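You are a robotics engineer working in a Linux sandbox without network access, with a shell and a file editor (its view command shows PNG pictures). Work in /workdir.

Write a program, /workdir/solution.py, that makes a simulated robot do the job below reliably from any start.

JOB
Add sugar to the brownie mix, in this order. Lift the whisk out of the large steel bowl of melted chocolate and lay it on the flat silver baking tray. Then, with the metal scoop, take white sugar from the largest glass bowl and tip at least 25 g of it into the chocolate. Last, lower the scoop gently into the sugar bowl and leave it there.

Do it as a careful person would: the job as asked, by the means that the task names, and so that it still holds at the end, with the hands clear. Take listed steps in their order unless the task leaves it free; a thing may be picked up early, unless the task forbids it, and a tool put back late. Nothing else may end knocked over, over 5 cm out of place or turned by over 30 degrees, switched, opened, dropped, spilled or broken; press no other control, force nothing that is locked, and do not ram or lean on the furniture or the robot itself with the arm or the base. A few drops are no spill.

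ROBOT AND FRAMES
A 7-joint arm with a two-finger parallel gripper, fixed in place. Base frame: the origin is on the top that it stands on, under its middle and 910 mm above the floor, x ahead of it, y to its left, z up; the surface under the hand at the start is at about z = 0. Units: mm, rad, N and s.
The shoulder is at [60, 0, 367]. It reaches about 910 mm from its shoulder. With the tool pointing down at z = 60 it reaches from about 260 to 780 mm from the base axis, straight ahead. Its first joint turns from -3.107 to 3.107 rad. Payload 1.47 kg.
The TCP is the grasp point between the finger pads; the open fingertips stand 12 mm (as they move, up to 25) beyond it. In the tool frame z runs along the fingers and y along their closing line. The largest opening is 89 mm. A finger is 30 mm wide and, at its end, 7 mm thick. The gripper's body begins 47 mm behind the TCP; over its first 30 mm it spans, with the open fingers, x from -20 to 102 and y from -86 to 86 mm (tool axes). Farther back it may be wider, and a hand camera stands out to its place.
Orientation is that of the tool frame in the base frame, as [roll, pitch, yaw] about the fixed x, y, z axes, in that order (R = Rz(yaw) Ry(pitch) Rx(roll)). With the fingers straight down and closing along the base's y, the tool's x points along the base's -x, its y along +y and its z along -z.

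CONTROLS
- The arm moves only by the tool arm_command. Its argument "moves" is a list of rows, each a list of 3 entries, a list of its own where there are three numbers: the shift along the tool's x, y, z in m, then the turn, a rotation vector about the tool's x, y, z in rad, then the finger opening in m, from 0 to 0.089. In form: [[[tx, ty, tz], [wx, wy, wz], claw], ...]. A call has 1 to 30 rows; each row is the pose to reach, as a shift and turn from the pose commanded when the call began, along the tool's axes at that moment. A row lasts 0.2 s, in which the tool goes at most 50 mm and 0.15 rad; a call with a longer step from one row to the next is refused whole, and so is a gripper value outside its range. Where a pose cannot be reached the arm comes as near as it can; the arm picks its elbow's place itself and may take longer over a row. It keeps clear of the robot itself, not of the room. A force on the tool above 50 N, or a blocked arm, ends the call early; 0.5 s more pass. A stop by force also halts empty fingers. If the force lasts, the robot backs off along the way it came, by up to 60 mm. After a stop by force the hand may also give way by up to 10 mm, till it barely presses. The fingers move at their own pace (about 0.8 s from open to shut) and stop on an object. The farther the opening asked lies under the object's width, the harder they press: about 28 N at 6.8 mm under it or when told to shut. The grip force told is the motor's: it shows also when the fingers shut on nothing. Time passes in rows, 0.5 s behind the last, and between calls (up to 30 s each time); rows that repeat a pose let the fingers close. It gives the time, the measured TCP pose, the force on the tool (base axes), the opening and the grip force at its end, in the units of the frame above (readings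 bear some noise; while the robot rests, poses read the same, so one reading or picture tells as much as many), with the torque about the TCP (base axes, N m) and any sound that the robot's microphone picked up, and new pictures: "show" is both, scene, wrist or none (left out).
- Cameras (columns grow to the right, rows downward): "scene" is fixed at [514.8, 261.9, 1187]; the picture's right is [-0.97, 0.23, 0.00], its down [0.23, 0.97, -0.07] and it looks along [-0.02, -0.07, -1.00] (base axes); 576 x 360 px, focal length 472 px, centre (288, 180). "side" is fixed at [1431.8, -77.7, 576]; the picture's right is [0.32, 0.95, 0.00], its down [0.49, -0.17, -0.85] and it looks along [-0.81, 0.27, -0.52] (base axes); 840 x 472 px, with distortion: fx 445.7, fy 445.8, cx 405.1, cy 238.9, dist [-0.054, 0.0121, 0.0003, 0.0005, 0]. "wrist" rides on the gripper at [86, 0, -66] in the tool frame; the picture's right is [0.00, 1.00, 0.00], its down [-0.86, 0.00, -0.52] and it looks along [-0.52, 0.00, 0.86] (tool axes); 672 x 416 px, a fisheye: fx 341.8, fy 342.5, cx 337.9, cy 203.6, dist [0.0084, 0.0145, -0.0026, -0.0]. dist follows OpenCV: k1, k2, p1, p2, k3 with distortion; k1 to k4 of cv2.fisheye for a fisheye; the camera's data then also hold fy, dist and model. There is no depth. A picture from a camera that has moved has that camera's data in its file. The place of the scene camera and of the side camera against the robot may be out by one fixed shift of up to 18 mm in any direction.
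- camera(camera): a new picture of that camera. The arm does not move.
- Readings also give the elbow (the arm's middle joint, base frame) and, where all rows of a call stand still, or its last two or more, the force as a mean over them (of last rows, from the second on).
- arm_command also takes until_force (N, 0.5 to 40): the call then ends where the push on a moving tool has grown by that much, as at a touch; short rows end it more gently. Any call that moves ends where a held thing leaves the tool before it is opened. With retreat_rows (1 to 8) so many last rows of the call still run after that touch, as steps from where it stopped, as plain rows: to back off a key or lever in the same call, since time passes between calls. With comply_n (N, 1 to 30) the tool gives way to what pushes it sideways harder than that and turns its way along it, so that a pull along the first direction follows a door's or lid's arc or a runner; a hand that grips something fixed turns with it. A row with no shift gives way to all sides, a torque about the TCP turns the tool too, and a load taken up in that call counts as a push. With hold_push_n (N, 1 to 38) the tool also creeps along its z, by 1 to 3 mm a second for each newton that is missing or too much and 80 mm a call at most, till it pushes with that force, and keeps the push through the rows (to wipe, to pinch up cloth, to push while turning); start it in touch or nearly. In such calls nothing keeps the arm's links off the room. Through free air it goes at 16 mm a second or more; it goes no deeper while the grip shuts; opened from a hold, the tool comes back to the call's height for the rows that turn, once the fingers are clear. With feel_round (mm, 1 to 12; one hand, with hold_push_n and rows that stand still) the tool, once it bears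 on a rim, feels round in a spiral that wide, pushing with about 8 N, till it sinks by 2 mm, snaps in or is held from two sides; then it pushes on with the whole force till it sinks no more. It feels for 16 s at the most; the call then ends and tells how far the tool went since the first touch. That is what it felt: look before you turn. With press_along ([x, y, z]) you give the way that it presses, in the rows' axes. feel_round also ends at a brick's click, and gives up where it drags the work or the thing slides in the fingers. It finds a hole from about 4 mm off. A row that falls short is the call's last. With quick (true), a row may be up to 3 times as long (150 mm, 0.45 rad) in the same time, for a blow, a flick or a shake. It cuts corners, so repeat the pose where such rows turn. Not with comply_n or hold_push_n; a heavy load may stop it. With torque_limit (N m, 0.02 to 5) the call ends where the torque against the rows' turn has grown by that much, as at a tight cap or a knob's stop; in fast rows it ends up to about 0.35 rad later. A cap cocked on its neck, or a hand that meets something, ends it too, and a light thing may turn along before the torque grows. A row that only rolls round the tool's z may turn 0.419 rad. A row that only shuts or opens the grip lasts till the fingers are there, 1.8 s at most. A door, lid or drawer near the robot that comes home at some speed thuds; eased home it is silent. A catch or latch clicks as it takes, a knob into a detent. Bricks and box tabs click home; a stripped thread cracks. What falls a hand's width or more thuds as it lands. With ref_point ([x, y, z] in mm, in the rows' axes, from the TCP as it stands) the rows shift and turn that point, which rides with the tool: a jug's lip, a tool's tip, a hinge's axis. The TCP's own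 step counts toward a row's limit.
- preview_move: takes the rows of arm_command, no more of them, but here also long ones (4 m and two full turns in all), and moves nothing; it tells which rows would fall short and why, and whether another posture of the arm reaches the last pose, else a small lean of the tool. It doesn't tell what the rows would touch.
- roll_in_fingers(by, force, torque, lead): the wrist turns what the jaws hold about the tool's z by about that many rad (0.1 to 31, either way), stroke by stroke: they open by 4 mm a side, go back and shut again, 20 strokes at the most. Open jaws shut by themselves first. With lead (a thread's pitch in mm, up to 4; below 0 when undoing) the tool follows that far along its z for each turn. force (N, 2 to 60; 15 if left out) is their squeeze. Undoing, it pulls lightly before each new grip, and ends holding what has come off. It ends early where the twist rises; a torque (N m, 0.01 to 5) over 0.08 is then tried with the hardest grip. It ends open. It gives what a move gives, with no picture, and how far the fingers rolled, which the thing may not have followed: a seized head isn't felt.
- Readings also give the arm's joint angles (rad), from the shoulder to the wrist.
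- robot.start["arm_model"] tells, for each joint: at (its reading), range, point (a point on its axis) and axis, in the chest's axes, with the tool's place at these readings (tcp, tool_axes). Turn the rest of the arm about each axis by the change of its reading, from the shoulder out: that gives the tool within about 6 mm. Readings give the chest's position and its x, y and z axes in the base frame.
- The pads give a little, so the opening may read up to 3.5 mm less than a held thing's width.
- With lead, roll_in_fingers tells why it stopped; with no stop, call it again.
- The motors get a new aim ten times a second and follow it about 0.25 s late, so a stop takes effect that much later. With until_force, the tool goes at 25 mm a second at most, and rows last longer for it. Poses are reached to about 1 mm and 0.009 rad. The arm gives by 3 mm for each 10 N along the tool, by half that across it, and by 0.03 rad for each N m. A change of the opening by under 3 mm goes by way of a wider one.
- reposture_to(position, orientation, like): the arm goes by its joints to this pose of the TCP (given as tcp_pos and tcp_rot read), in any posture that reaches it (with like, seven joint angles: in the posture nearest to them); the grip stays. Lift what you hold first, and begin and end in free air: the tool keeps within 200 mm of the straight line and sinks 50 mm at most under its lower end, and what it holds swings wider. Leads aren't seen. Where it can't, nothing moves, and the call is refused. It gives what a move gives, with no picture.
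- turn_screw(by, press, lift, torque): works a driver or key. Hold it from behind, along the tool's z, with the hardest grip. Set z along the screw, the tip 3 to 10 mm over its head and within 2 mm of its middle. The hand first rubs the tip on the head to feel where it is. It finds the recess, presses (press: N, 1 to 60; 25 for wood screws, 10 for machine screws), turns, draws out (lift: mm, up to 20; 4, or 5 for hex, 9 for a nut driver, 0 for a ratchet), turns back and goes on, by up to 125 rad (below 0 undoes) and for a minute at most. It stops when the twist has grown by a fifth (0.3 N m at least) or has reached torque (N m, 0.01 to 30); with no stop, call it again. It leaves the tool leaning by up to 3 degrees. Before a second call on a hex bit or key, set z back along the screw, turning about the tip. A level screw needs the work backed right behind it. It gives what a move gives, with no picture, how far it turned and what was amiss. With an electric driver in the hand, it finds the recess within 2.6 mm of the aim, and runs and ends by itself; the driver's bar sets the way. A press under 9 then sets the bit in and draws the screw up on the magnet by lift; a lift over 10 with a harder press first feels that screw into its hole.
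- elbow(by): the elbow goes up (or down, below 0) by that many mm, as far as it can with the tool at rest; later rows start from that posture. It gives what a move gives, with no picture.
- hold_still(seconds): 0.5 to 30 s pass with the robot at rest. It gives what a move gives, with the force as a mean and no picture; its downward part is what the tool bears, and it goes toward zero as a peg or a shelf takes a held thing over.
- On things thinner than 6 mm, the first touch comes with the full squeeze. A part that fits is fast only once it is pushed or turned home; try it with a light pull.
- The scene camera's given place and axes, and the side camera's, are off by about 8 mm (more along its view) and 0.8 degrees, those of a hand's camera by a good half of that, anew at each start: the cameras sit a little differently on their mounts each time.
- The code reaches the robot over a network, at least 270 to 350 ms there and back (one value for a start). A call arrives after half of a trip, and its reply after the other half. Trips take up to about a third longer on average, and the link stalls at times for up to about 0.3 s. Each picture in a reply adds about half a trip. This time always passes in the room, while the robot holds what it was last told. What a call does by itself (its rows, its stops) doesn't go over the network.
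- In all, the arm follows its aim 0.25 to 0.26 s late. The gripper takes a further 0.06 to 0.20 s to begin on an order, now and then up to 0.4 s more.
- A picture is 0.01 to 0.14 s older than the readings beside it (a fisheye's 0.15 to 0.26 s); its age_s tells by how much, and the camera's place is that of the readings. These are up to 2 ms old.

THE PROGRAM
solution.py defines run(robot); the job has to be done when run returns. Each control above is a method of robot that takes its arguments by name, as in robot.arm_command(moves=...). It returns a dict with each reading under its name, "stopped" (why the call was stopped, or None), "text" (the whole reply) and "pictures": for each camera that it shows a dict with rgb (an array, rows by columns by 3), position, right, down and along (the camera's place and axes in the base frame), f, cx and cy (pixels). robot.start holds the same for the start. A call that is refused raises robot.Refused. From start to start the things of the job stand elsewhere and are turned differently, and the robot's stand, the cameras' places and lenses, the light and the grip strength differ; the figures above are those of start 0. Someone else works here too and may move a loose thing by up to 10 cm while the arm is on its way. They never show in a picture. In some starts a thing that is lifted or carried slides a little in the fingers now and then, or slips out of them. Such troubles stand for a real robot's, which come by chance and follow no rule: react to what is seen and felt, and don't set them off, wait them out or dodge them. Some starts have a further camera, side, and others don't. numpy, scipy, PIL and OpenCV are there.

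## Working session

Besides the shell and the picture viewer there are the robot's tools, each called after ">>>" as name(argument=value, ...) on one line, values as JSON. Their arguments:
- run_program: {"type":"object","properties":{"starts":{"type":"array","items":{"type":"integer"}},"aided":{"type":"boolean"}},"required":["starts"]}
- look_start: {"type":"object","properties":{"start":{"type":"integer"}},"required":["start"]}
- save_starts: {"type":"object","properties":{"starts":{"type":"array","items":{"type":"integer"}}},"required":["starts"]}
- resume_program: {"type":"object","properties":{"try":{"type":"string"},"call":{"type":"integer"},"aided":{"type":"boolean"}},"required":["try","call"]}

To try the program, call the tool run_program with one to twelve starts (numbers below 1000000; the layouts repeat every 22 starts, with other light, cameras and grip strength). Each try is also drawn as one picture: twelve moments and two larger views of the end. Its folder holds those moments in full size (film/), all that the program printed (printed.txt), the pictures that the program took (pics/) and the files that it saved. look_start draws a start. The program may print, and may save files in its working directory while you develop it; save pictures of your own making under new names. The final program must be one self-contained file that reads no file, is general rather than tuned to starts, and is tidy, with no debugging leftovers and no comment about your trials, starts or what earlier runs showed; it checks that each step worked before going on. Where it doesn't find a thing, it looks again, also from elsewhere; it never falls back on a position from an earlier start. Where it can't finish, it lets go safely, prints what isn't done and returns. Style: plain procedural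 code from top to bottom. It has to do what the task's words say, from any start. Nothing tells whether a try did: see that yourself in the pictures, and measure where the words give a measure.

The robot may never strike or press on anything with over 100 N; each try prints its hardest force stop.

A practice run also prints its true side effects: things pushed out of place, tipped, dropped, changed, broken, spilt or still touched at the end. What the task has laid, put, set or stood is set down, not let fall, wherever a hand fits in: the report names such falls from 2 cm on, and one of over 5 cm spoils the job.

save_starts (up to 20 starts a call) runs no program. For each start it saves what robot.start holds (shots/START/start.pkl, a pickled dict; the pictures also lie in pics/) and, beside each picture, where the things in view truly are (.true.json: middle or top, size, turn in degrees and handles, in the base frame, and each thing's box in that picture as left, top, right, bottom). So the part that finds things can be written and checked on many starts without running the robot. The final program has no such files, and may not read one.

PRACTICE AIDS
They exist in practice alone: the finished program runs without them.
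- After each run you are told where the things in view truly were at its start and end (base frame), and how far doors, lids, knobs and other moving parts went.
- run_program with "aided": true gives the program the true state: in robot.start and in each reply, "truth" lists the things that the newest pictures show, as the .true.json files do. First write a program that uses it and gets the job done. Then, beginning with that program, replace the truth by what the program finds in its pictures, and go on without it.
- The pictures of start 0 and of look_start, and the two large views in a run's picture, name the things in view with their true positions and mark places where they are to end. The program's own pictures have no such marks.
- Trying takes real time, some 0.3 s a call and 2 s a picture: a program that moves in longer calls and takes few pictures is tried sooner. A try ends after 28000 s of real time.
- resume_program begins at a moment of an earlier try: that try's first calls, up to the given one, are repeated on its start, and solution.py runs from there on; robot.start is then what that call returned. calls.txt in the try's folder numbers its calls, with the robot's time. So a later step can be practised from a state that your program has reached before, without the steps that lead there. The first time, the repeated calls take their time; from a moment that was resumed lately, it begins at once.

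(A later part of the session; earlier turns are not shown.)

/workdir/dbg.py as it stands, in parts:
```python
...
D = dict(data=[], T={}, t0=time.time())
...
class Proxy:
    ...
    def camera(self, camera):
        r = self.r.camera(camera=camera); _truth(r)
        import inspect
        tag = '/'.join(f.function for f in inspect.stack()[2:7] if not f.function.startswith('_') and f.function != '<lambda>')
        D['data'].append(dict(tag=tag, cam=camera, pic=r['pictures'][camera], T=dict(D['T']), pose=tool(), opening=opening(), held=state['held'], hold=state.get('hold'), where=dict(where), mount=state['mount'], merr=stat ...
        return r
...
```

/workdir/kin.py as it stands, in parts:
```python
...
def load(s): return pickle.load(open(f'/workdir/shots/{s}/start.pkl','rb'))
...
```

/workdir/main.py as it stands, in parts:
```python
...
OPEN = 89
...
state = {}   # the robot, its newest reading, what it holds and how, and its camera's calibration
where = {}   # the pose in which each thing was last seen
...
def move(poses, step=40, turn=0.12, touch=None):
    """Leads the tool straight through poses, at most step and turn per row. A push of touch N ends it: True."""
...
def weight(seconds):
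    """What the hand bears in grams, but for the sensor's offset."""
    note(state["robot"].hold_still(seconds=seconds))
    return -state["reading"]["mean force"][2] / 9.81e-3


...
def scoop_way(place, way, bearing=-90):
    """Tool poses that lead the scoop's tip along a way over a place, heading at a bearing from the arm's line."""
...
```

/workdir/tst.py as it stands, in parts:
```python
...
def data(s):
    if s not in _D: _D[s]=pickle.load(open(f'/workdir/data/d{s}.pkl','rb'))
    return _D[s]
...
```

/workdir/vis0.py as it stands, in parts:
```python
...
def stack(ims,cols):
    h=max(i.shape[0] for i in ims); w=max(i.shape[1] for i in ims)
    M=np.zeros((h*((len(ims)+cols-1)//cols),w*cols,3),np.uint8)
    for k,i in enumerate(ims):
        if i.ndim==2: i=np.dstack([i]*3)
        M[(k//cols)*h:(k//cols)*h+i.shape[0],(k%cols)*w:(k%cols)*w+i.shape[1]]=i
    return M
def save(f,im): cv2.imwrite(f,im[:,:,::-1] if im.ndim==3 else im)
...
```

>>> run_program(starts=[0,11,16,17], aided=true)

```text
start 0: the program ran to its end; ended at 456 s after 197 calls; force stops 0; side effects: spilled 6 ml or g; something was spilt; picture: runs/015_start0/film.png
truly, at the start (base frame, mm): steel balloon whisk middle [733.0, 229.0, 90.0], turned 140.0 degrees; baking sheet top [886.0, -20.0, 4.0], turned 0.0 degrees; flour scoop middle [381.0, -51.0, 21.0], turned 174.0 degrees; large glass bowl of sugar middle [278.0, 157.0, 53.0], turned 95.0 degrees; large steel mixing bowl middle [682.0, 283.0, 53.0], turned 0.0 degrees; sugar bowl top [278.0, 157.0, 5.0], turned 95.0 degrees
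truly, at the end (base frame, mm): steel balloon whisk middle [886.0, -30.0, 28.0], turned 24.0 degrees; baking sheet top [886.0, -20.0, 4.0], turned 0.0 degrees; flour scoop middle [260.0, 188.0, 78.0], turned 126.0 degrees; large glass bowl of sugar middle [278.0, 157.0, 53.0], turned 95.0 degrees; large steel mixing bowl middle [682.0, 283.0, 53.0], turned 0.0 degrees; sugar bowl top [278.0, 157.0, 5.0], turned 95.0 degrees
truly, parts that move: stand mixer beater turns from 0 (shut) to 180 (open) degrees: 0 at the start, 0 to 0 on the way, 0 at the end
pick_up t=33 r=59 tray:0.70[-2.  2.] steel:0.74[1. 2.] whisk:0.60[ -5.  -6. -63.] whisk:0.68[ 2.  1. -0.] whisk:0.65[ 332. -278.  -64.] whisk:0.69[ 3.  2. -0.] op25.1 hold[0. 0. 8.][-0. 10. 10.]
lay_whisk t=61 r=127 tray:0.86[-4.  1.] release z32 F[-1.  1.  0.]
pick_up t=94 r=174 tray:0.71[-2.  2.] whisk:0.86[-1.  2. -2.] sugar:0.76[-0.  1.] scoop:0.76[-0.  1.  0.] scoop:0.25 op17.9 hold[-0. -0.  4.][ 0.  0. -4.]
fill_scoop t=146 r=269 sugar:0.52[1. 2.] W116 W158 hold[ 1. -8.]
pour t=204 r=629 steel:0.70[ 2. -0.] W165 W109 hold[ 1. -8.]
leave_scoop t=263 r=755 sugar:0.52[0. 2.] release z98 F[-0.  1. -0.] scoop:0.33 scoop:0.35 scoop:0.37 scoop:0.37 scoop:0.67[ 666. -204.  -53.] scoop:0.38 scoop:0.33 scoop:0.37 scoop:0.39 scoop:0.39
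Trouble: the scoop is not to be seen
leave_scoop t=300 r=817 scoop:0.38 scoop:0.38 scoop:0.39 scoop:0.63[ 667. -204.  -53.] scoop:0.39 scoop:0.34 scoop:0.39 scoop:0.44[692. -92. -51.] scoop:0.36
Trouble: the scoop is not to be seen
leave_scoop t=340 r=881 scoop:0.40 scoop:0.40[ 395. -380.  -57.] scoop:0.40 scoop:0.60[ 690. -198.  -57.] scoop:0.40[703. -37. -57.] scoop:0.34 scoop:0.47[-3.  2. -2.] scoop:0.39 scoop:0.37
Trouble: the scoop is not to be seen
leave_scoop t=378 r=943 scoop:0.40 scoop:0.37 scoop:0.39 scoop:0.65[ 676. -197.  -52.] scoop:0.39 scoop:0.35 scoop:0.35 scoop:0.38 scoop:0.40
Trouble: the scoop is not to be seen
leave_scoop t=417 r=1008 scoop:0.40 scoop:0.40 scoop:0.38 scoop:0.64[ 685. -201.  -58.] scoop:0.40 scoop:0.35 scoop:0.33 scoop:0.38 scoop:0.41[ 125. -399.  -56.]
Trouble: the scoop is not to be seen
leave_scoop t=455 r=1075 scoop:0.39 scoop:0.39 scoop:0.39 scoop:0.62[ 676. -197.  -51.] scoop:0.39 scoop:0.37 scoop:0.38 scoop:0.38 scoop:0.38
Trouble: the scoop is not to be seen
Not done: leaving the scoop in the sugar bowl

start 11: the program ran to its end; ended at 512 s after 221 calls; force stops 0; side effects: none; picture: runs/015_start11/film.png
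truly, at the start (base frame, mm): steel balloon whisk middle [746.0, 200.0, 90.0], turned 140.0 degrees; baking sheet top [900.0, -49.0, 4.0], turned 0.0 degrees; flour scoop middle [520.0, -92.0, 21.0], turned 8.0 degrees; large glass bowl of sugar middle [310.0, 184.0, 53.0], turned -55.0 degrees; large steel mixing bowl middle [695.0, 254.0, 53.0], turned 0.0 degrees; sugar bowl top [310.0, 184.0, 5.0], turned -55.0 degrees; small glass bowl of cocoa middle [425.0, 556.0, 28.0], turned 0.0 degrees; glass bowl of flour middle [230.0, 541.0, 43.0], turned 0.0 degrees
truly, at the end (base frame, mm): steel balloon whisk middle [900.0, -59.0, 28.0], turned 23.0 degrees; baking sheet top [900.0, -49.0, 4.0], turned 0.0 degrees; flour scoop middle [289.0, 217.0, 76.0], turned 126.0 degrees; large glass bowl of sugar middle [310.0, 184.0, 53.0], turned -55.0 degrees; large steel mixing bowl middle [695.0, 254.0, 53.0], turned 0.0 degrees; sugar bowl top [310.0, 184.0, 5.0], turned -55.0 degrees
truly, parts that move: right bench cupboard door turns from 0 (shut) to 108 (open) degrees: 0 at the start, 0 to 0 on the way, 0 at the end; left bench cupboard door turns from 0 (shut) to 108 (open) degrees: 0 at the start, 0 to 0 on the way, 0 at the end; stand mixer beater turns from 0 (shut) to 180 (open) degrees: 0 at the start, 0 to 0 on the way, 0 at the end; top left bench unit drawer slides from 0 (shut) to 475 (open) mm: 0 at the start, 0 to 0 on the way, 0 at the end; stand mixer head turns from 0 (shut) to 50 (open) degrees: -0 at the start, -0 to -0 on the way, -0 at the end; second left bench unit drawer slides from 0 (shut) to 475 (open) mm: 0 at the start, 0 to 0 on the way, 0 at the end
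77[-1.  0.] scoop:0.78[ 0. -0. -0.] op18.1 hold[-0. -0.  4.][-0.  0. -8.]
fill_scoop t=151 r=271 sugar:0.48[-1.  2.] W106 W167 hold[ 0. -9.]
pour t=210 r=583 steel:0.54[-0. -3.] W164 W110 hold[ 4. -2.]
leave_scoop t=268 r=706 sugar:0.55[-1.  0.] release z105 F[0. 1. 0.] scoop:0.45[  2.   2. -55.] scoop:0.44[-3.  1. 21.] scoop:0.43[ 134. -408.  -55.] scoop:0.29 scoop:0.37 scoop:0.44[310. 356. -55.] scoop:0.38 scoop:0.44[-3.  1. -2.] scoop:0.30 scoop:0.32
Trouble: the scoop is not to be seen
leave_scoop t=317 r=783 scoop:0.42[310. 356. -55.] scoop:0.44[ 380. -410.  -55.] scoop:0.32 scoop:0.43[  7.   1. -55.] scoop:0.45[-3.  2. -3.] scoop:0.39 scoop:0.35 scoop:0.39 scoop:0.46[  9.   1. -55.] scoop:0.46[-2.  1. -1.] scoop:0.37 scoop:0.48[  5.  -1. -55.] scoop:0.42[-2.  2. -1.] scoop:0.31
Trouble: the scoop is not to be seen
leave_scoop t=363 r=865 scoop:0.47[  5.  -1. -55.] scoop:0.43[-2.  1. -2.] scoop:0.40 scoop:0.29 scoop:0.41[  7.   0. -55.] scoop:0.43[-4.  1. -3.] scoop:0.37 scoop:0.36 scoop:0.44[-3.  2. -3.] scoop:0.44[  9.   1. -55.] scoop:0.46[-3.  1. -3.] scoop:0.48[ 629. -151.  -53.] scoop:0.45[  9.   1. -55.] scoop:0.43[-3.  1. -3.] scoop:0.32
Trouble: the scoop is not to be seen
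leave_scoop t=414 r=947 scoop:0.46[  7.   0. -55.] scoop:0.48[-4.  1. -3.] scoop:0.49[ 11.  -0. -55.] scoop:0.45[-5.  4. 23.] scoop:0.41[ 379. -411.  -55.] scoop:0.26 scoop:0.44[ 11.   0. -55.] scoop:0.41[-3.  2. -1.] scoop:0.37 scoop:0.35 scoop:0.45[-3.  2. -0.] scoop:0.47[  7.  -0. -55.] scoop:0.46[-5.  1. 22.] scoop:0.49[ 614. -151.  -53.] scoop:0.46[  5.  -1. -55.] scoop:0.46[-3.  1. -3.] scoop:0.32
Trouble: the scoop is not to be seen
leave_scoop t=465 r=1031 scoop:0.42[  7.   1. -55.] scoop:0.45[-3.  2. -3.] scoop:0.48[  8.  -2. -55.] scoop:0.43[-6.  3. 23.] scoop:0.40[ 133. -407.  -55.] scoop:0.29 scoop:0.40[  7.   1. -55.] scoop:0.44[-3.  2. -1.] scoop:0.38 scoop:0.37 scoop:0.45[-3.  2. -0.] scoop:0.43[  8.   1. -55.] scoop:0.46[-3.  1. -3.] scoop:0.30 scoop:0.46[  8.   1. -55.] scoop:0.47[-5.  2. 22.] scoop:0.32
Trouble: the scoop is not to be seen
leave_scoop t=511 r=1114 scoop:0.45[  9.   1. -55.] scoop:0.46[-3.  2. -3.] scoop:0.45[  6.  -1. -55.] scoop:0.46[-3.  1. -3.] scoop:0.45[ 381. -410.  -55.] scoop:0.32 scoop:0.36 scoop:0.38 scoop:0.40[ -3.  -2. -16.] scoop:0.46[  8.   1. -55.] scoop:0.46[-3.  1. -3.] scoop:0.30 scoop:0.46[  9.   0. -55.] scoop:0.45[-5.  2. 22.] scoop:0.32
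Trouble: the scoop is not to be seen
Not done: leaving the scoop in the sugar bowl

start 16: the program ran to its end; ended at 634 s after 288 calls; force stops 0; side effects: none; picture: runs/015_start16/film.png
truly, at the start (base frame, mm): steel balloon whisk middle [705.0, 229.0, 90.0], turned 140.0 degrees; baking sheet top [858.0, -20.0, 4.0], turned 0.0 degrees; flour scoop middle [500.0, -9.0, 21.0], turned 179.0 degrees; large glass bowl of sugar middle [328.0, 263.0, 53.0], turned -169.0 degrees; large steel mixing bowl middle [654.0, 283.0, 53.0], turned 0.0 degrees; sugar bowl top [328.0, 263.0, 5.0], turned -169.0 degrees
truly, at the end (base frame, mm): steel balloon whisk middle [854.0, -20.0, 29.0], turned 26.0 degrees; baking sheet top [858.0, -20.0, 4.0], turned 0.0 degrees; flour scoop middle [304.0, 292.0, 77.0], turned 135.0 degrees; large glass bowl of sugar middle [328.0, 263.0, 53.0], turned -169.0 degrees; large steel mixing bowl middle [654.0, 283.0, 53.0], turned 0.0 degrees; sugar bowl top [328.0, 263.0, 5.0], turned -169.0 degrees
truly, parts that move: right bench cupboard door turns from 0 (shut) to 108 (open) degrees: 0 at the start, 0 to 0 on the way, 0 at the end; top left bench unit drawer slides from 0 (shut) to 475 (open) mm: 0 at the start, 0 to 0 on the way, 0 at the end; left bench cupboard door turns from 0 (shut) to 108 (open) degrees: 0 at the start, 0 to 0 on the way, 0 at the end; stand mixer beater turns from 0 (shut) to 180 (open) degrees: 0 at the start, 0 to 0 on the way, 0 at the end; stand mixer speed dial turns from 0 (shut) to 120 (open) degrees: 0 at the start, 0 to 0 on the way, 0 at the end; stand mixer head turns from 0 (shut) to 50 (open) degrees: -0 at the start, -0 to -0 on the way, -0 at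 the end
189 sugar:0.76[-1.  0.] scoop:0.78[-0.  1.  0.] op17.9 hold[0. 0. 4.][0. 0. 7.]
fill_scoop t=164 r=275 sugar:0.51[0. 1.] W106 W180 hold[1. 9.]
pour t=169 r=299 steel:0.53[ 3. -1.] hold[1. 9.]
Trouble: the chocolate is out of reach
fill_scoop t=214 r=426 sugar:0.51[0. 0.] W169 W197 hold[1. 9.]
pour t=272 r=771 steel:0.57[ 2. -1.] W187 W115 hold[1. 8.]
leave_scoop t=348 r=924 sugar:0.54[-0.  1.] release z99 F[-0.  0. -1.] scoop:0.37 scoop:0.38 scoop:0.40[291. 285. -56.] scoop:0.42[ 366. -484.  -56.] scoop:0.44[291. 285. -56.] scoop:0.70[ 604. -305.  -56.] scoop:0.35 scoop:0.44[291. 287. -56.] scoop:0.35 scoop:0.44[-3.  1. 12.] scoop:0.45[291. 285. -56.] scoop:0.37 scoop:0.43[292. 285. -56.] scoop:0.37
Trouble: the scoop is not to be seen
leave_scoop t=405 r=1010 scoop:0.44[292. 284. -56.] scoop:0.46[291. 285. -56.] scoop:0.44[ 367. -484.  -56.] scoop:0.42[292. 285. -56.] scoop:0.71[ 603. -303.  -56.] scoop:0.35 scoop:0.46[291. 285. -56.] scoop:0.38 scoop:0.45[-3.  2. -1.] scoop:0.45[291. 285. -56.] scoop:0.36 scoop:0.45[291. 285. -56.] scoop:0.38
Trouble: the scoop is not to be seen
leave_scoop t=461 r=1107 scoop:0.45[291. 285. -56.] scoop:0.46[291. 285. -56.] scoop:0.45[ 368. -484.  -56.] scoop:0.32 scoop:0.39 scoop:0.69[ 605. -305.  -56.] scoop:0.35 scoop:0.45[291. 285. -56.] scoop:0.38 scoop:0.36 scoop:0.46[291. 285. -56.] scoop:0.35 scoop:0.43[292. 285. -56.] scoop:0.36
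Trouble: the scoop is not to be seen
leave_scoop t=513 r=1195 scoop:0.44[291. 285. -56.] scoop:0.44[291. 284. -56.] scoop:0.31 scoop:0.43[292. 285. -56.] scoop:0.65[ 606. -293.  -59.] scoop:0.34 scoop:0.42[291. 284. -56.] scoop:0.34 scoop:0.40 scoop:0.43[291. 285. -56.] scoop:0.37 scoop:0.46[292. 283. -56.] scoop:0.37
Trouble: the scoop is not to be seen
leave_scoop t=572 r=1279 scoop:0.42[423. 272. -56.] scoop:0.31 scoop:0.42[-3.  1. -1.] scoop:0.43[ 370. -485.  -56.] scoop:0.46[291. 285. -56.] scoop:0.63[ 604. -295.  -60.] scoop:0.32 scoop:0.45[291. 284. -56.] scoop:0.37 scoop:0.38 scoop:0.34 scoop:0.43[-3.  2. -1.] scoop:0.36 scoop:0.42[291. 285. -56.] scoop:0.36
Trouble: the scoop is not to be seen
leave_scoop t=633 r=1364 scoop:0.45[291. 285. -56.] scoop:0.33 scoop:0.43[-3.  2. -1.] scoop:0.44[ 367. -484.  -56.] scoop:0.44[292. 283. -56.] scoop:0.66[ 617. -305.  -58.] scoop:0.34 scoop:0.44[292. 285. -56.] scoop:0.35 scoop:0.39 scoop:0.43[291. 285. -56.] scoop:0.36 scoop:0.45[291. 286. -56.] scoop:0.37
Trouble: the scoop is not to be seen
Not done: leaving the scoop in the sugar bowl

start 17: the program ran to its end; ended at 463 s after 211 calls; force stops 0; side effects: none; picture: runs/015_start17/film.png
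truly, at the start (base frame, mm): steel balloon whisk middle [729.0, 279.0, 90.0], turned 140.0 degrees; baking sheet top [883.0, 30.0, 4.0], turned 0.0 degrees; flour scoop middle [434.0, -14.0, 21.0], turned -39.0 degrees; large glass bowl of sugar middle [272.0, 302.0, 53.0], turned -96.0 degrees; large steel mixing bowl middle [678.0, 333.0, 53.0], turned 0.0 degrees; sugar bowl top [272.0, 302.0, 5.0], turned -96.0 degrees
truly, at the end (base frame, mm): steel balloon whisk middle [880.0, 27.0, 29.0], turned 26.0 degrees; baking sheet top [883.0, 30.0, 4.0], turned 0.0 degrees; flour scoop middle [244.0, 327.0, 78.0], turned 145.0 degrees; large glass bowl of sugar middle [272.0, 302.0, 53.0], turned -96.0 degrees; large steel mixing bowl middle [678.0, 333.0, 53.0], turned 0.0 degrees; sugar bowl top [272.0, 302.0, 5.0], turned -96.0 degrees
truly, parts that move: right bench cupboard door turns from 0 (shut) to 108 (open) degrees: 0 at the start, 0 to 0 on the way, 0 at the end; left bench cupboard door turns from 0 (shut) to 108 (open) degrees: 0 at the start, 0 to 0 on the way, 0 at the end; stand mixer beater turns from 0 (shut) to 180 (open) degrees: 0 at the start, 0 to 0 on the way, 0 at the end; stand mixer head turns from 0 (shut) to 50 (open) degrees: -0 at the start, -0 to -0 on the way, -0 at the end; stand mixer speed dial turns from 0 (shut) to 120 (open) degrees: 0 at the start, 0 to 0 on the way, 0 at the end; top left bench unit drawer slides from 0 (shut) to 475 (open) mm: 0 at the start, 0 to 0 on the way, 0 at the end; kitchen scale tare button slides from 0 (shut) to 2 (open) mm: -0 at the start, -0 to -0 on the way, -0 at the end
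pick_up t=32 r=58 tray:0.70[-4.  0.] steel:0.74[-3. -1.] whisk:0.57[ 42. -57. -64.] whisk:0.63[ 0. -1.  0.] whisk:0.65[ 325. -217.  -65.] whisk:0.59[-0. -1. -0.] op25.4 hold[0. 0. 8.][-0. 10. 10.]
lay_whisk t=61 r=117 tray:0.83[-4. -2.] release z31 F[1. 1. 0.]
pick_up t=95 r=166 tray:0.72[-5. -0.] whisk:0.90[-3. -1. -3.] sugar:0.77[-1. -1.] scoop:0.76[-1.  1. -0.] op18.0 hold[0. 0. 4.][ 0. -0. -4.]
fill_scoop t=148 r=254 sugar:0.53[-1.  1.] W104 W166 hold[ 1. -6.]
pour t=205 r=618 steel:0.62[ 1. -1.] W159 W109 hold[ 1. -5.]
leave_scoop t=260 r=730 sugar:0.53[-1.  1.] release z99 F[-1.  0. -1.] scoop:0.36 scoop:0.37 scoop:0.30 scoop:0.62[ 698. -293.  -58.] scoop:0.43[ 715. -128.  -58.] scoop:0.34 scoop:0.36 scoop:0.38 scoop:0.48[ 143. -495.  -57.]
Trouble: the scoop is not to be seen
leave_scoop t=307 r=808 scoop:0.42[ 716. -129.  -58.] scoop:0.33 scoop:0.26 scoop:0.65[ 687. -279.  -60.] scoop:0.39 scoop:0.34 scoop:0.35 scoop:0.38 scoop:0.36 scoop:0.34 scoop:0.47[ 143. -497.  -57.]
Trouble: the scoop is not to be seen
leave_scoop t=343 r=871 scoop:0.35 scoop:0.35 scoop:0.26 scoop:0.61[ 684. -286.  -57.] scoop:0.39 scoop:0.36 scoop:0.40[-0. -3. 10.] scoop:0.38 scoop:0.42[ 134. -502.  -58.]
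Trouble: the scoop is not to be seen
leave_scoop t=384 r=939 scoop:0.40 scoop:0.25 scoop:0.66[ 683. -280.  -60.] scoop:0.40 scoop:0.35 scoop:0.37 scoop:0.49[ 695. -185.  -53.] scoop:0.36 scoop:0.49[ 144. -496.  -57.]
Trouble: the scoop is not to be seen
leave_scoop t=421 r=1004 scoop:0.34 scoop:0.34 scoop:0.27 scoop:0.65[ 685. -280.  -60.] scoop:0.40 scoop:0.35 scoop:0.42[-1. -3. 10.] scoop:0.39 scoop:0.42[ 132. -502.  -57.]
Trouble: the scoop is not to be seen
leave_scoop t=462 r=1079 scoop:0.39 scoop:0.38 scoop:0.41[-3. -1. -2.] scoop:0.27 scoop:0.59[ 698. -293.  -57.] scoop:0.41[ 716. -128.  -57.] scoop:0.35 scoop:0.39 scoop:0.39 scoop:0.48[ 138. -495.  -56.]
Trouble: the scoop is not to be seen
Not done: leaving the scoop in the sugar bowl
```

View /workdir/runs/015_start0/film.png

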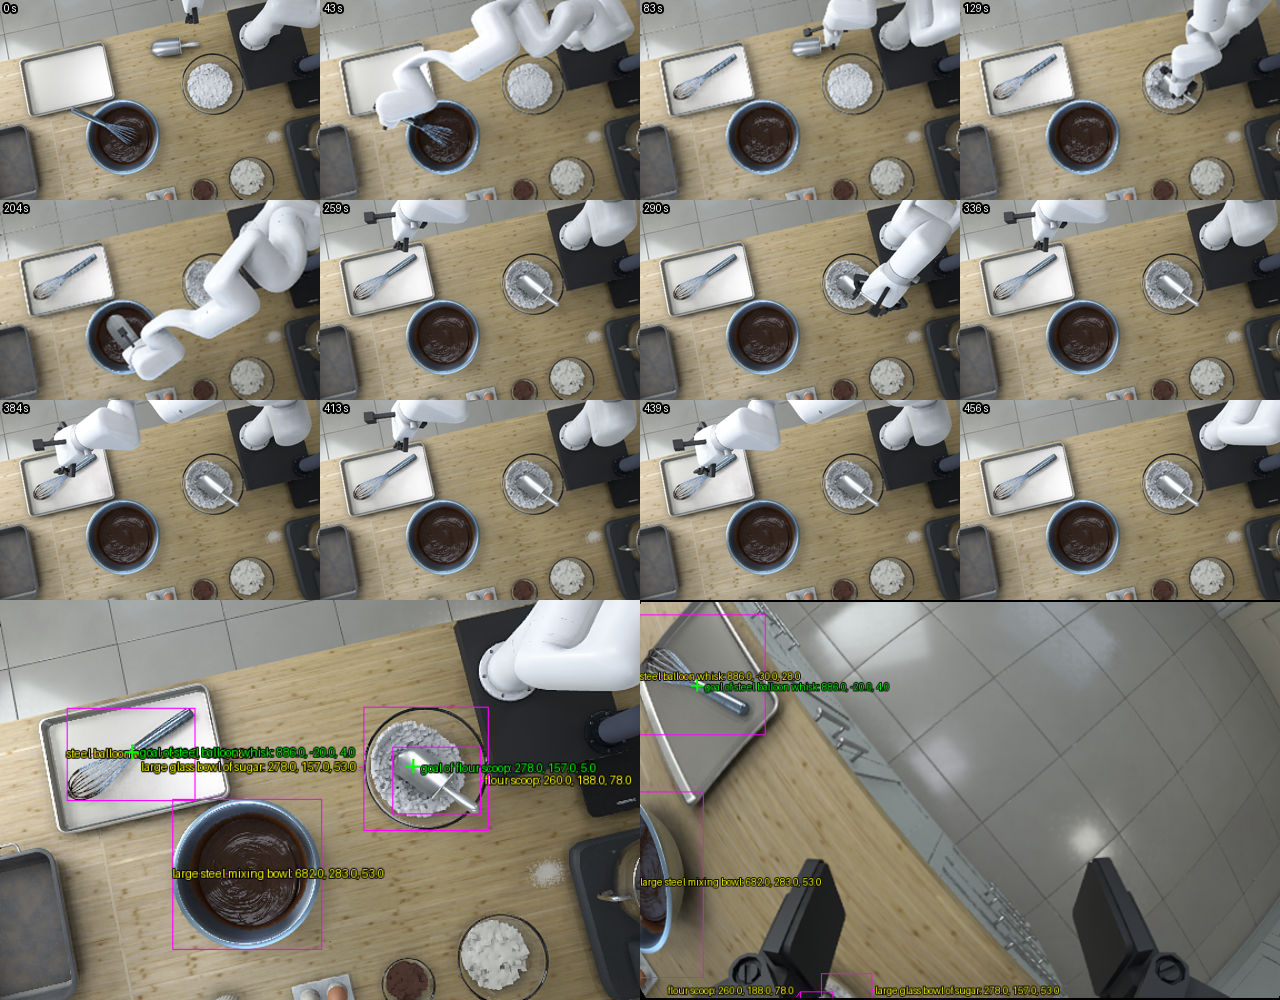

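```bash
cd /workdir; ls runs/015_start0 runs/015_start0/film; cat > lsd.py <<'E'
import sys,pickle
for i,e in enumerate(pickle.load(open(f'runs/{sys.argv[1]}/data.pkl','rb'))[:int(sys.argv[2]) if len(sys.argv)>2 else 40]): print(i,e['cam'],e['tag'],e['held'],'%.0f'%e['clock'],e['pose'][0])
E
python lsd.py 015_start0 34
cat > shd.py <<'E'
import sys,pickle,numpy as np,cv2
from vis0 import stack,save
cols,sc=int(sys.argv[1]),float(sys.argv[2]); ims=[]
for a in sys.argv[3:]:
    run,idx=a.split(':'); D=pickle.load(open(f'runs/{run}/data.pkl','rb'))
    for i in idx.split(','):
        e=D[int(i)]
        im=cv2.resize(e['pic']['rgb'],None,fx=sc,fy=sc,interpolation=cv2.INTER_AREA if sc<1 else cv2.INTER_CUBIC); cv2.putText(im,f'{run} {i} {e["tag"][:30]}',(3,14),0,.45,(255,0,0),1); ims.append(im)
save('/tmp/a.png',stack(ims,cols))
E
```

```text
runs/015_start0:
calls.txt
data.pkl
film
film.png
pics
printed.txt
solution.py

runs/015_start0/film:
00_0s.png
01_43s.png
02_83s.png
03_129s.png
04_204s.png
05_259s.png
06_290s.png
07_336s.png
08_384s.png
09_413s.png
10_439s.png
11_456s.png
0 wrist spot/locate/move_whisk/succeeds/run None 7 [780.4  -4.9 363. ]
1 wrist spot/locate/move_whisk/succeeds/run None 11 [644.  279.5 368.4]
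2 wrist spot/locate/move_whisk/succeeds/run None 13 [700.3 270.7 368.4]
3 wrist spot/locate/move_whisk/succeeds/run None 17 [737.5 183.5 367.9]
4 wrist confirm/pick_up/move_whisk/succeeds None 24 [779.5 168.2 250.5]
5 wrist confirm/pick_up/move_whisk/succeeds None 26 [792.5 163.9 204.8]
6 wrist confirm/pick_up/move_whisk/succeeds None 30 [811.6 162.8 143.3]
7 wrist spot/locate/lay_whisk/move_whisk whisk 48 [778.4 -69.6 171.9]
8 wrist spot/locate/move_whisk/succeeds/run None 67 [779.4 -15.3 363.8]
9 wrist spot/locate/move_whisk/succeeds/run None 69 [766.3 -40.2 366.7]
10 wrist spot/locate/take_scoop/add_sugar/succeeds None 74 [257.  161.  370.7]
11 wrist spot/locate/take_scoop/add_sugar/succeeds None 76 [341.  -34.4 368.4]
12 wrist confirm/pick_up/take_scoop/add_sugar None 83 [330.  -46.7 138. ]
13 wrist confirm/pick_up/take_scoop/add_sugar None 85 [334.1 -45.7  87.3]
14 wrist confirm/pick_up/take_scoop/add_sugar None 89 [331.9 -46.   28. ]
15 wrist see_hold/take_scoop/add_sugar/succeeds/run scoop 98 [349.6 -48.4 174.2]
16 wrist see_hold/hover/locate/fill_scoop scoop 105 [240.5 210.4 159.4]
17 wrist see_hold/hover/locate/fill_scoop scoop 107 [238.5 209.4 160.3]
18 wrist spot/locate/fill_scoop/add_sugar scoop 107 [238.5 209.4 160.3]
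19 wrist see_hold/hover/locate/pour scoop 146 [240.2 210.4 159.9]
20 wrist see_hold/hover/locate/pour scoop 152 [657.3 342.  159.6]
21 wrist spot/locate/pour/add_sugar scoop 152 [657.3 342.  159.6]
22 wrist see_hold/hover/locate/leave_scoop scoop 204 [639.2 333.3 159.9]
23 wrist see_hold/hover/locate/leave_scoop scoop 210 [241.8 212.  159.9]
24 wrist spot/locate/leave_scoop/succeeds scoop 210 [241.8 212.  159.9]
25 wrist spot/locate/leave_scoop/succeeds None 228 [251.5 168.3 371.1]
26 scene locate/leave_scoop/succeeds/run None 228 [251.5 168.3 371.1]
27 wrist spot/locate/leave_scoop/succeeds None 234 [411.4   0.5 368.7]
28 scene locate/leave_scoop/succeeds/run None 234 [411.4   0.5 368.7]
29 wrist spot/locate/leave_scoop/succeeds None 241 [664.2 263.8 368.6]
30 wrist spot/locate/leave_scoop/succeeds None 244 [790.2 -18.7 361.9]
31 scene locate/leave_scoop/succeeds/run None 244 [790.2 -18.7 361.9]
32 wrist spot/locate/leave_scoop/succeeds None 250 [303.  252.5 368.3]
33 scene locate/leave_scoop/succeeds/run None 250 [303.  252.5 368.3]
```

```bash
cd /workdir; python - <<'E'
import cv2,numpy as np,glob
from vis0 import stack
F=sorted(glob.glob('runs/015_start0/film/*.png')); I=[cv2.imread(f) for f in F]; print(I[0].shape)
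h,w=I[0].shape[:2]
ims=[cv2.resize(I[k][int(h*.1):,int(w*.05):int(w*.8)],None,fx=2*576/w,fy=2*576/w,interpolation=cv2.INTER_CUBIC) for k in (0,2,5,11)]
cv2.imwrite('/tmp/b.png',stack(ims,2))
E
python shd.py 4 0.7 015_start0:7,18,19,21,22,24,25 015_start11:25 015_start16:25,26,27 015_start17:25
```

```text
(400, 640, 3)
```

View /tmp/b.png

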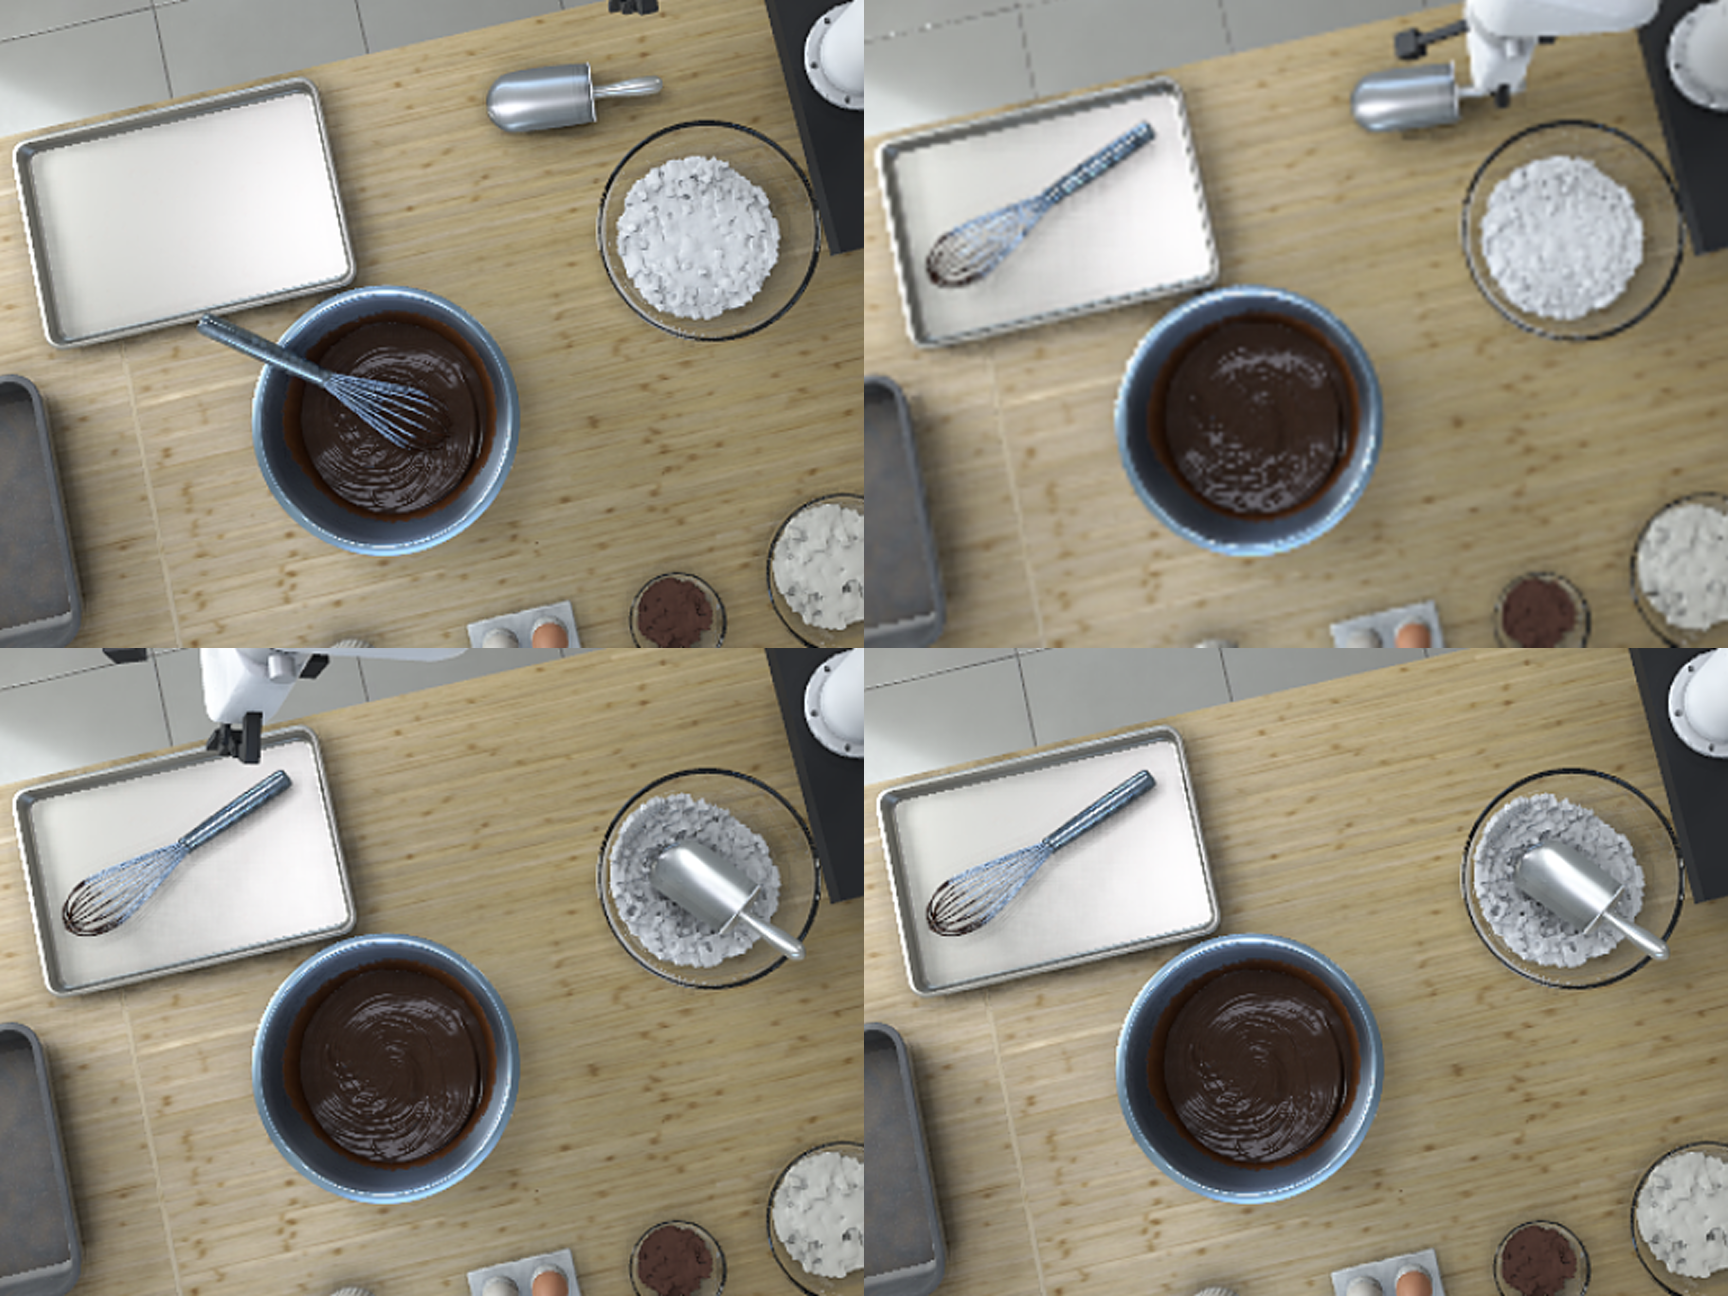

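View /tmp/a.png

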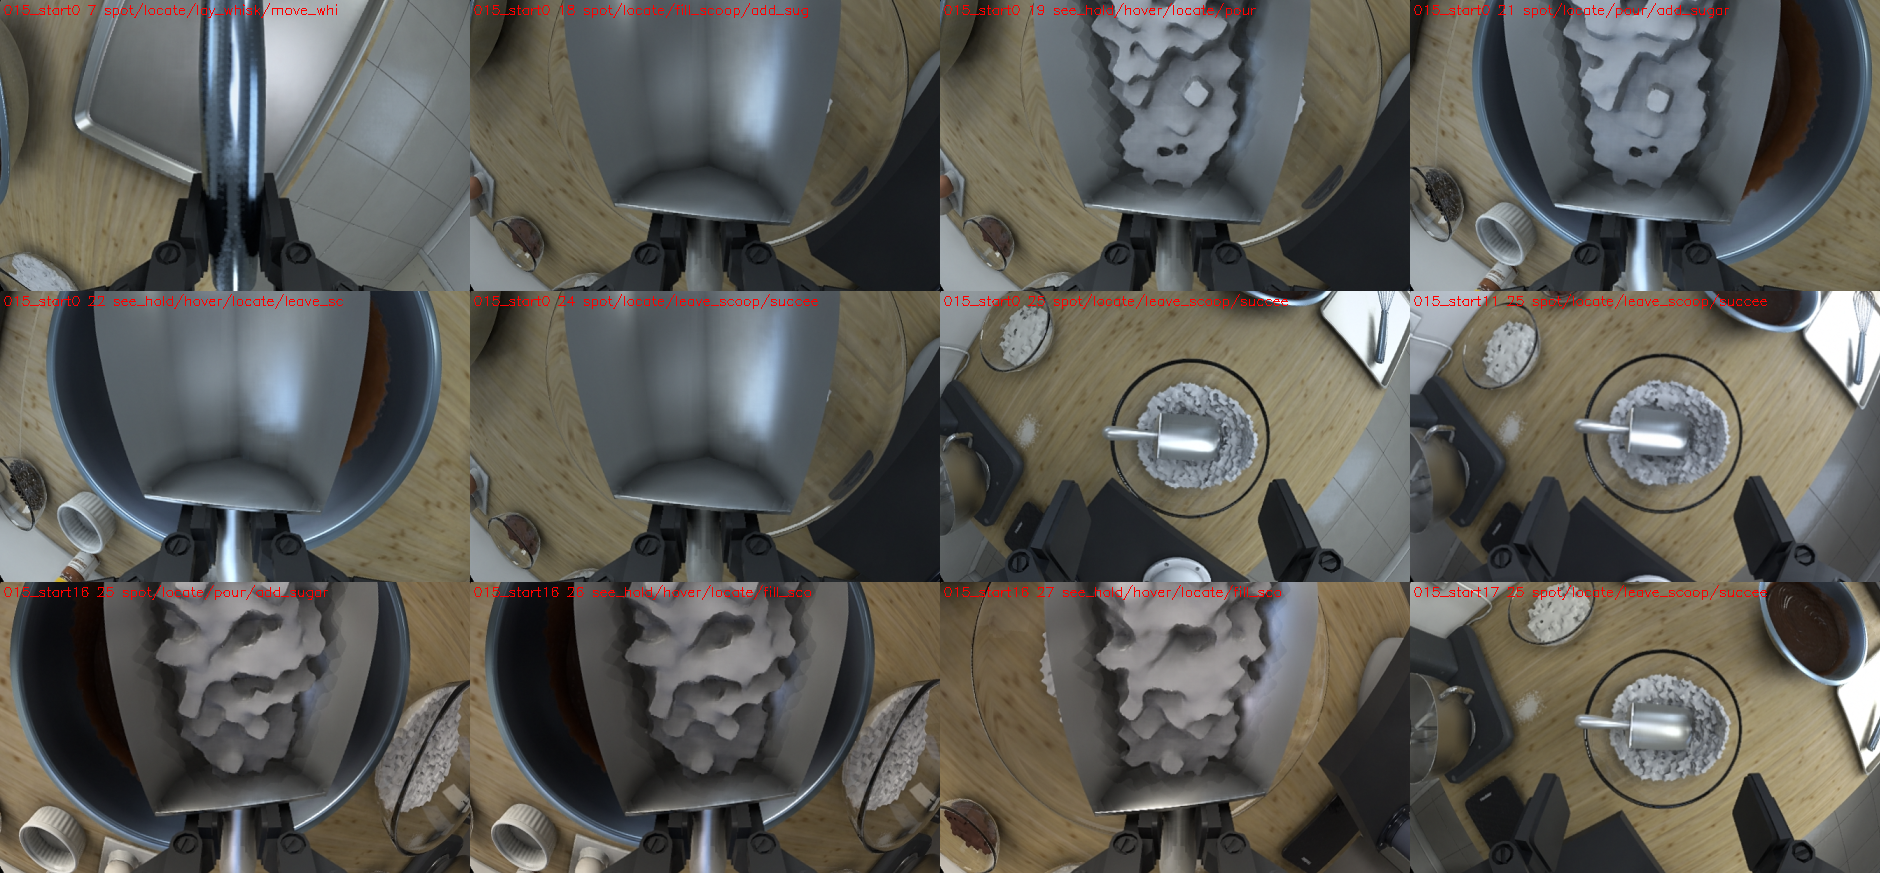

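```bash
cd /workdir; head -90 runs/015_start0/calls.txt | cut -c1-110 | awk '{printf "%s | ", $0; if (NR%2==0) print ""}' | cut -c1-220; printf 'def run(robot):\n    print(robot.start["clock"])\n' > solution.py
```

```text
1 7.3 s reposture_to | 2 7.6 s camera | 
3 10.6 s reposture_to | 4 11.0 s camera | 
5 13.3 s reposture_to | 6 13.7 s camera | 
7 17.1 s reposture_to | 8 17.4 s camera | 
9 22.8 s reposture_to | 10 24.1 s arm_command | 
11 24.4 s camera | 12 26.5 s arm_command | 
13 26.8 s camera | 14 30.5 s arm_command | 
15 30.8 s camera | 16 33.1 s arm_command | 
17 36.8 s arm_command | 18 38.8 s arm_command | 
19 42.7 s hold_still | 20 48.4 s arm_command | 
21 48.8 s camera | 22 51.0 s arm_command | 
23 56.4 s arm_command | 24 58.0 s arm_command | 
25 59.8 s arm_command | 26 61.4 s arm_command | 
27 63.1 s arm_command | 28 64.7 s arm_command | 
29 66.6 s reposture_to | 30 66.9 s camera | 
31 69.0 s reposture_to | 32 69.4 s camera | 
33 73.5 s reposture_to | 34 73.8 s camera | 
35 76.4 s reposture_to | 36 76.8 s camera | 
37 79.6 s reposture_to | 38 81.2 s arm_command | 
39 83.1 s arm_command | 40 83.5 s camera | 
41 85.4 s arm_command | 42 85.7 s camera | 
43 89.2 s arm_command | 44 89.6 s camera | 
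45 92.1 s arm_command | 46 93.8 s arm_command | 
47 97.6 s arm_command | 48 98.0 s camera | 
49 100.1 s arm_command | 50 103.3 s reposture_to | 
51 104.9 s arm_command | 52 105.2 s camera | 
53 107.0 s arm_command | 54 107.3 s camera | 
55 108.1 s camera | 56 109.6 s arm_command | 
57 118.4 s hold_still | 58 122.2 s arm_command | 
59 129.2 s arm_command | 60 134.8 s arm_command | 
61 137.4 s arm_command | 62 146.3 s hold_still | 
63 146.7 s camera | 64 152.4 s arm_command | 
65 152.8 s camera | 66 153.5 s camera | 
67 155.3 s arm_command | 68 171.2 s hold_still | 
69 178.0 s arm_command | 70 180.4 s arm_command | 
71 182.8 s hold_still | 72 188.5 s arm_command | 
73 204.3 s hold_still | 74 204.6 s camera | 
75 210.0 s arm_command | 76 210.4 s camera | 
77 211.2 s camera | 78 214.4 s arm_command | 
79 218.5 s arm_command | 80 220.2 s arm_command | 
81 221.8 s arm_command | 82 223.3 s arm_command | 
83 225.1 s arm_command | 84 228.4 s reposture_to | 
85 228.7 s camera | 86 230.6 s camera | 
87 233.9 s reposture_to | 88 234.3 s camera | 
89 236.1 s camera | 90 240.7 s reposture_to | 
```

>>> resume_program(try="015_start0", call=32, aided=true)

```text
start 0: the program ran to its end; ended at 70 s after 0 calls; force stops 0; side effects: none; picture: runs/016_start0/film.png
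truly, at the start (base frame, mm): steel balloon whisk middle [733.0, 229.0, 90.0], turned 140.0 degrees; baking sheet top [886.0, -20.0, 4.0], turned 0.0 degrees; flour scoop middle [381.0, -51.0, 21.0], turned 174.0 degrees; large glass bowl of sugar middle [278.0, 157.0, 53.0], turned 95.0 degrees; large steel mixing bowl middle [682.0, 283.0, 53.0], turned 0.0 degrees; sugar bowl top [278.0, 157.0, 5.0], turned 95.0 degrees
truly, at the end (base frame, mm): steel balloon whisk middle [886.0, -30.0, 28.0], turned 24.0 degrees; baking sheet top [886.0, -20.0, 4.0], turned 0.0 degrees; flour scoop middle [381.0, -51.0, 21.0], turned 174.0 degrees; large glass bowl of sugar middle [278.0, 157.0, 53.0], turned 95.0 degrees; large steel mixing bowl middle [682.0, 283.0, 53.0], turned 0.0 degrees; sugar bowl top [278.0, 157.0, 5.0], turned 95.0 degrees; baking tray middle [886.0, -20.0, 9.0], turned 0.0 degrees
69.4
```

>>> resume_program(try="015_start0", call=19, aided=true)

```text
start 0: the program ran to its end; ended at 43 s after 0 calls; force stops 0; side effects: whisk is still touched; whisk doesn't lie flat; picture: runs/017_start0/film.png
truly, at the start (base frame, mm): steel balloon whisk middle [733.0, 229.0, 90.0], turned 140.0 degrees; baking sheet top [886.0, -20.0, 4.0], turned 0.0 degrees; flour scoop middle [381.0, -51.0, 21.0], turned 174.0 degrees; large glass bowl of sugar middle [278.0, 157.0, 53.0], turned 95.0 degrees; large steel mixing bowl middle [682.0, 283.0, 53.0], turned 0.0 degrees; sugar bowl top [278.0, 157.0, 5.0], turned 95.0 degrees
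truly, at the end (base frame, mm): steel balloon whisk middle [733.0, 229.0, 203.0], turned 140.0 degrees; baking sheet top [886.0, -20.0, 4.0], turned 0.0 degrees; flour scoop middle [381.0, -51.0, 21.0], turned 174.0 degrees; large glass bowl of sugar middle [278.0, 157.0, 53.0], turned 95.0 degrees; large steel mixing bowl middle [682.0, 283.0, 53.0], turned 0.0 degrees; sugar bowl top [278.0, 157.0, 5.0], turned 95.0 degrees; baking tray middle [886.0, -20.0, 9.0], turned 0.0 degrees
42.7
```

```bash
cd /workdir; cat solution.py; wc -l main.py dbg.py
```

```text
def run(robot):
    print(robot.start["clock"])
  851 main.py
   57 dbg.py
  908 total
```

>>> resume_program(try="015_start0", call=62, aided=true)

```text
start 0: the program ran to its end; ended at 146 s after 0 calls; force stops 0; side effects: spilled 52 ml or g; scoop is still touched; something was spilt; picture: runs/018_start0/film.png
truly, at the start (base frame, mm): steel balloon whisk middle [733.0, 229.0, 90.0], turned 140.0 degrees; baking sheet top [886.0, -20.0, 4.0], turned 0.0 degrees; flour scoop middle [381.0, -51.0, 21.0], turned 174.0 degrees; large glass bowl of sugar middle [278.0, 157.0, 53.0], turned 95.0 degrees; large steel mixing bowl middle [682.0, 283.0, 53.0], turned 0.0 degrees; sugar bowl top [278.0, 157.0, 5.0], turned 95.0 degrees
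truly, at the end (base frame, mm): steel balloon whisk middle [886.0, -30.0, 28.0], turned 24.0 degrees; baking sheet top [886.0, -20.0, 4.0], turned 0.0 degrees; flour scoop middle [265.0, 182.0, 163.0], turned 126.0 degrees; large glass bowl of sugar middle [278.0, 157.0, 53.0], turned 95.0 degrees; large steel mixing bowl middle [682.0, 283.0, 53.0], turned 0.0 degrees; glass bowl of flour middle [216.0, 570.0, 43.0], turned 0.0 degrees; kitchen scale middle [-150.0, 230.0, 9.0], turned 0.0 degrees; small glass bowl of cocoa middle [411.0, 585.0, 28.0], turned 0.0 degrees
truly, parts that move: stand mixer beater turns from 0 (shut) to 180 (open) degrees: 0 at the start, 0 to 0 on the way, 0 at the end
146.3
```

>>> resume_program(try="015_start0", call=73, aided=true)

```text
start 0: the program ran to its end; ended at 204 s after 0 calls; force stops 0; side effects: spilled 7 ml or g; scoop is still touched; something was spilt; picture: runs/019_start0/film.png
truly, at the start (base frame, mm): steel balloon whisk middle [733.0, 229.0, 90.0], turned 140.0 degrees; baking sheet top [886.0, -20.0, 4.0], turned 0.0 degrees; flour scoop middle [381.0, -51.0, 21.0], turned 174.0 degrees; large glass bowl of sugar middle [278.0, 157.0, 53.0], turned 95.0 degrees; large steel mixing bowl middle [682.0, 283.0, 53.0], turned 0.0 degrees; sugar bowl top [278.0, 157.0, 5.0], turned 95.0 degrees
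truly, at the end (base frame, mm): steel balloon whisk middle [886.0, -30.0, 28.0], turned 24.0 degrees; baking sheet top [886.0, -20.0, 4.0], turned 0.0 degrees; flour scoop middle [657.0, 300.0, 163.0], turned 114.0 degrees; large glass bowl of sugar middle [278.0, 157.0, 53.0], turned 95.0 degrees; large steel mixing bowl middle [682.0, 283.0, 53.0], turned 0.0 degrees; egg middle [620.0, 581.0, 39.0], turned 1.0 degrees; egg middle [560.0, 581.0, 39.0], turned -1.0 degrees; white egg tray middle [590.0, 610.0, 11.0], turned 0.0 degrees; ramekin middle [801.0, 575.0, 23.0], turned 0.0 degrees; egg middle [620.0, 641.0, 39.0], turned -1.0 degrees; egg middle [560.0, 640.0, 39.0], turned 0.0 degrees; small glass bowl of cocoa middle [411.0, 585.0, 28.0], turned 0.0 degrees; lid middle [801.0, 695.0, 95.0], turned 8.0 degrees; spice jar middle [801.0, 695.0, 50.0], turned 8.0 degrees; glass bowl of chocolate chips middle [956.0, 605.0, 33.0], turned 0.0 degrees
204.3
```

```bash
cd /workdir; cat > res.py <<'E'


def restore(robot, run_name, index):
    e = pickle.load(open(f'/workdir/runs/{run_name}/data.pkl', 'rb'))[index]
    start = pickle.load(open('/workdir/shots/%d/start.pkl' % int(run_name.split('start')[1]), 'rb'))
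    arm = {key: np.array(start["arm_model"][key], float) for key in ("at", "range", "point", "axis", "tcp", "tool_axes")}
    arm["axis"] /= np.linalg.norm(arm["axis"], axis=1, keepdims=True)
    arm["chest"] = np.array(start["chest position"], float)
    state.update(robot=Proxy(robot), reading=robot.start, arm=arm, claw=0 if e['held'] else OPEN, held=e['held'], hold=e['hold'], grams=0.0, random=np.random.default_rng(0), mount=e['mount'])
    state["mount error"], state["finger pictures"] = e['merr'], [0] * 4
    where.update(e['where'])
    if 'tcp_pos' not in robot.start: state['reading'] = robot.hold_still(seconds=.5)
def pic(*cams):
    for c in cams: state['robot'].camera(camera=c)
E
cat > x1.py <<'E'
def run(robot):
    restore(robot, '015_start0', 19)
    place = where['sugar bowl'][0]
    pic('side', 'scene')
    way = scoop_way(place, [(30,150,-10),(0,115,20),(-10,80,45),(-10,70,70),(0,70,92)])
    move(way, step=12, turn=.06); weight(1.5); move(way[-2::-1], step=20, turn=.1)
    pic('wrist', 'side', 'scene')
    pickle.dump(D['data'], open('data.pkl', 'wb'))
E
cat main.py dbg.py res.py x1.py > solution.py
```

```text
(no output)
```

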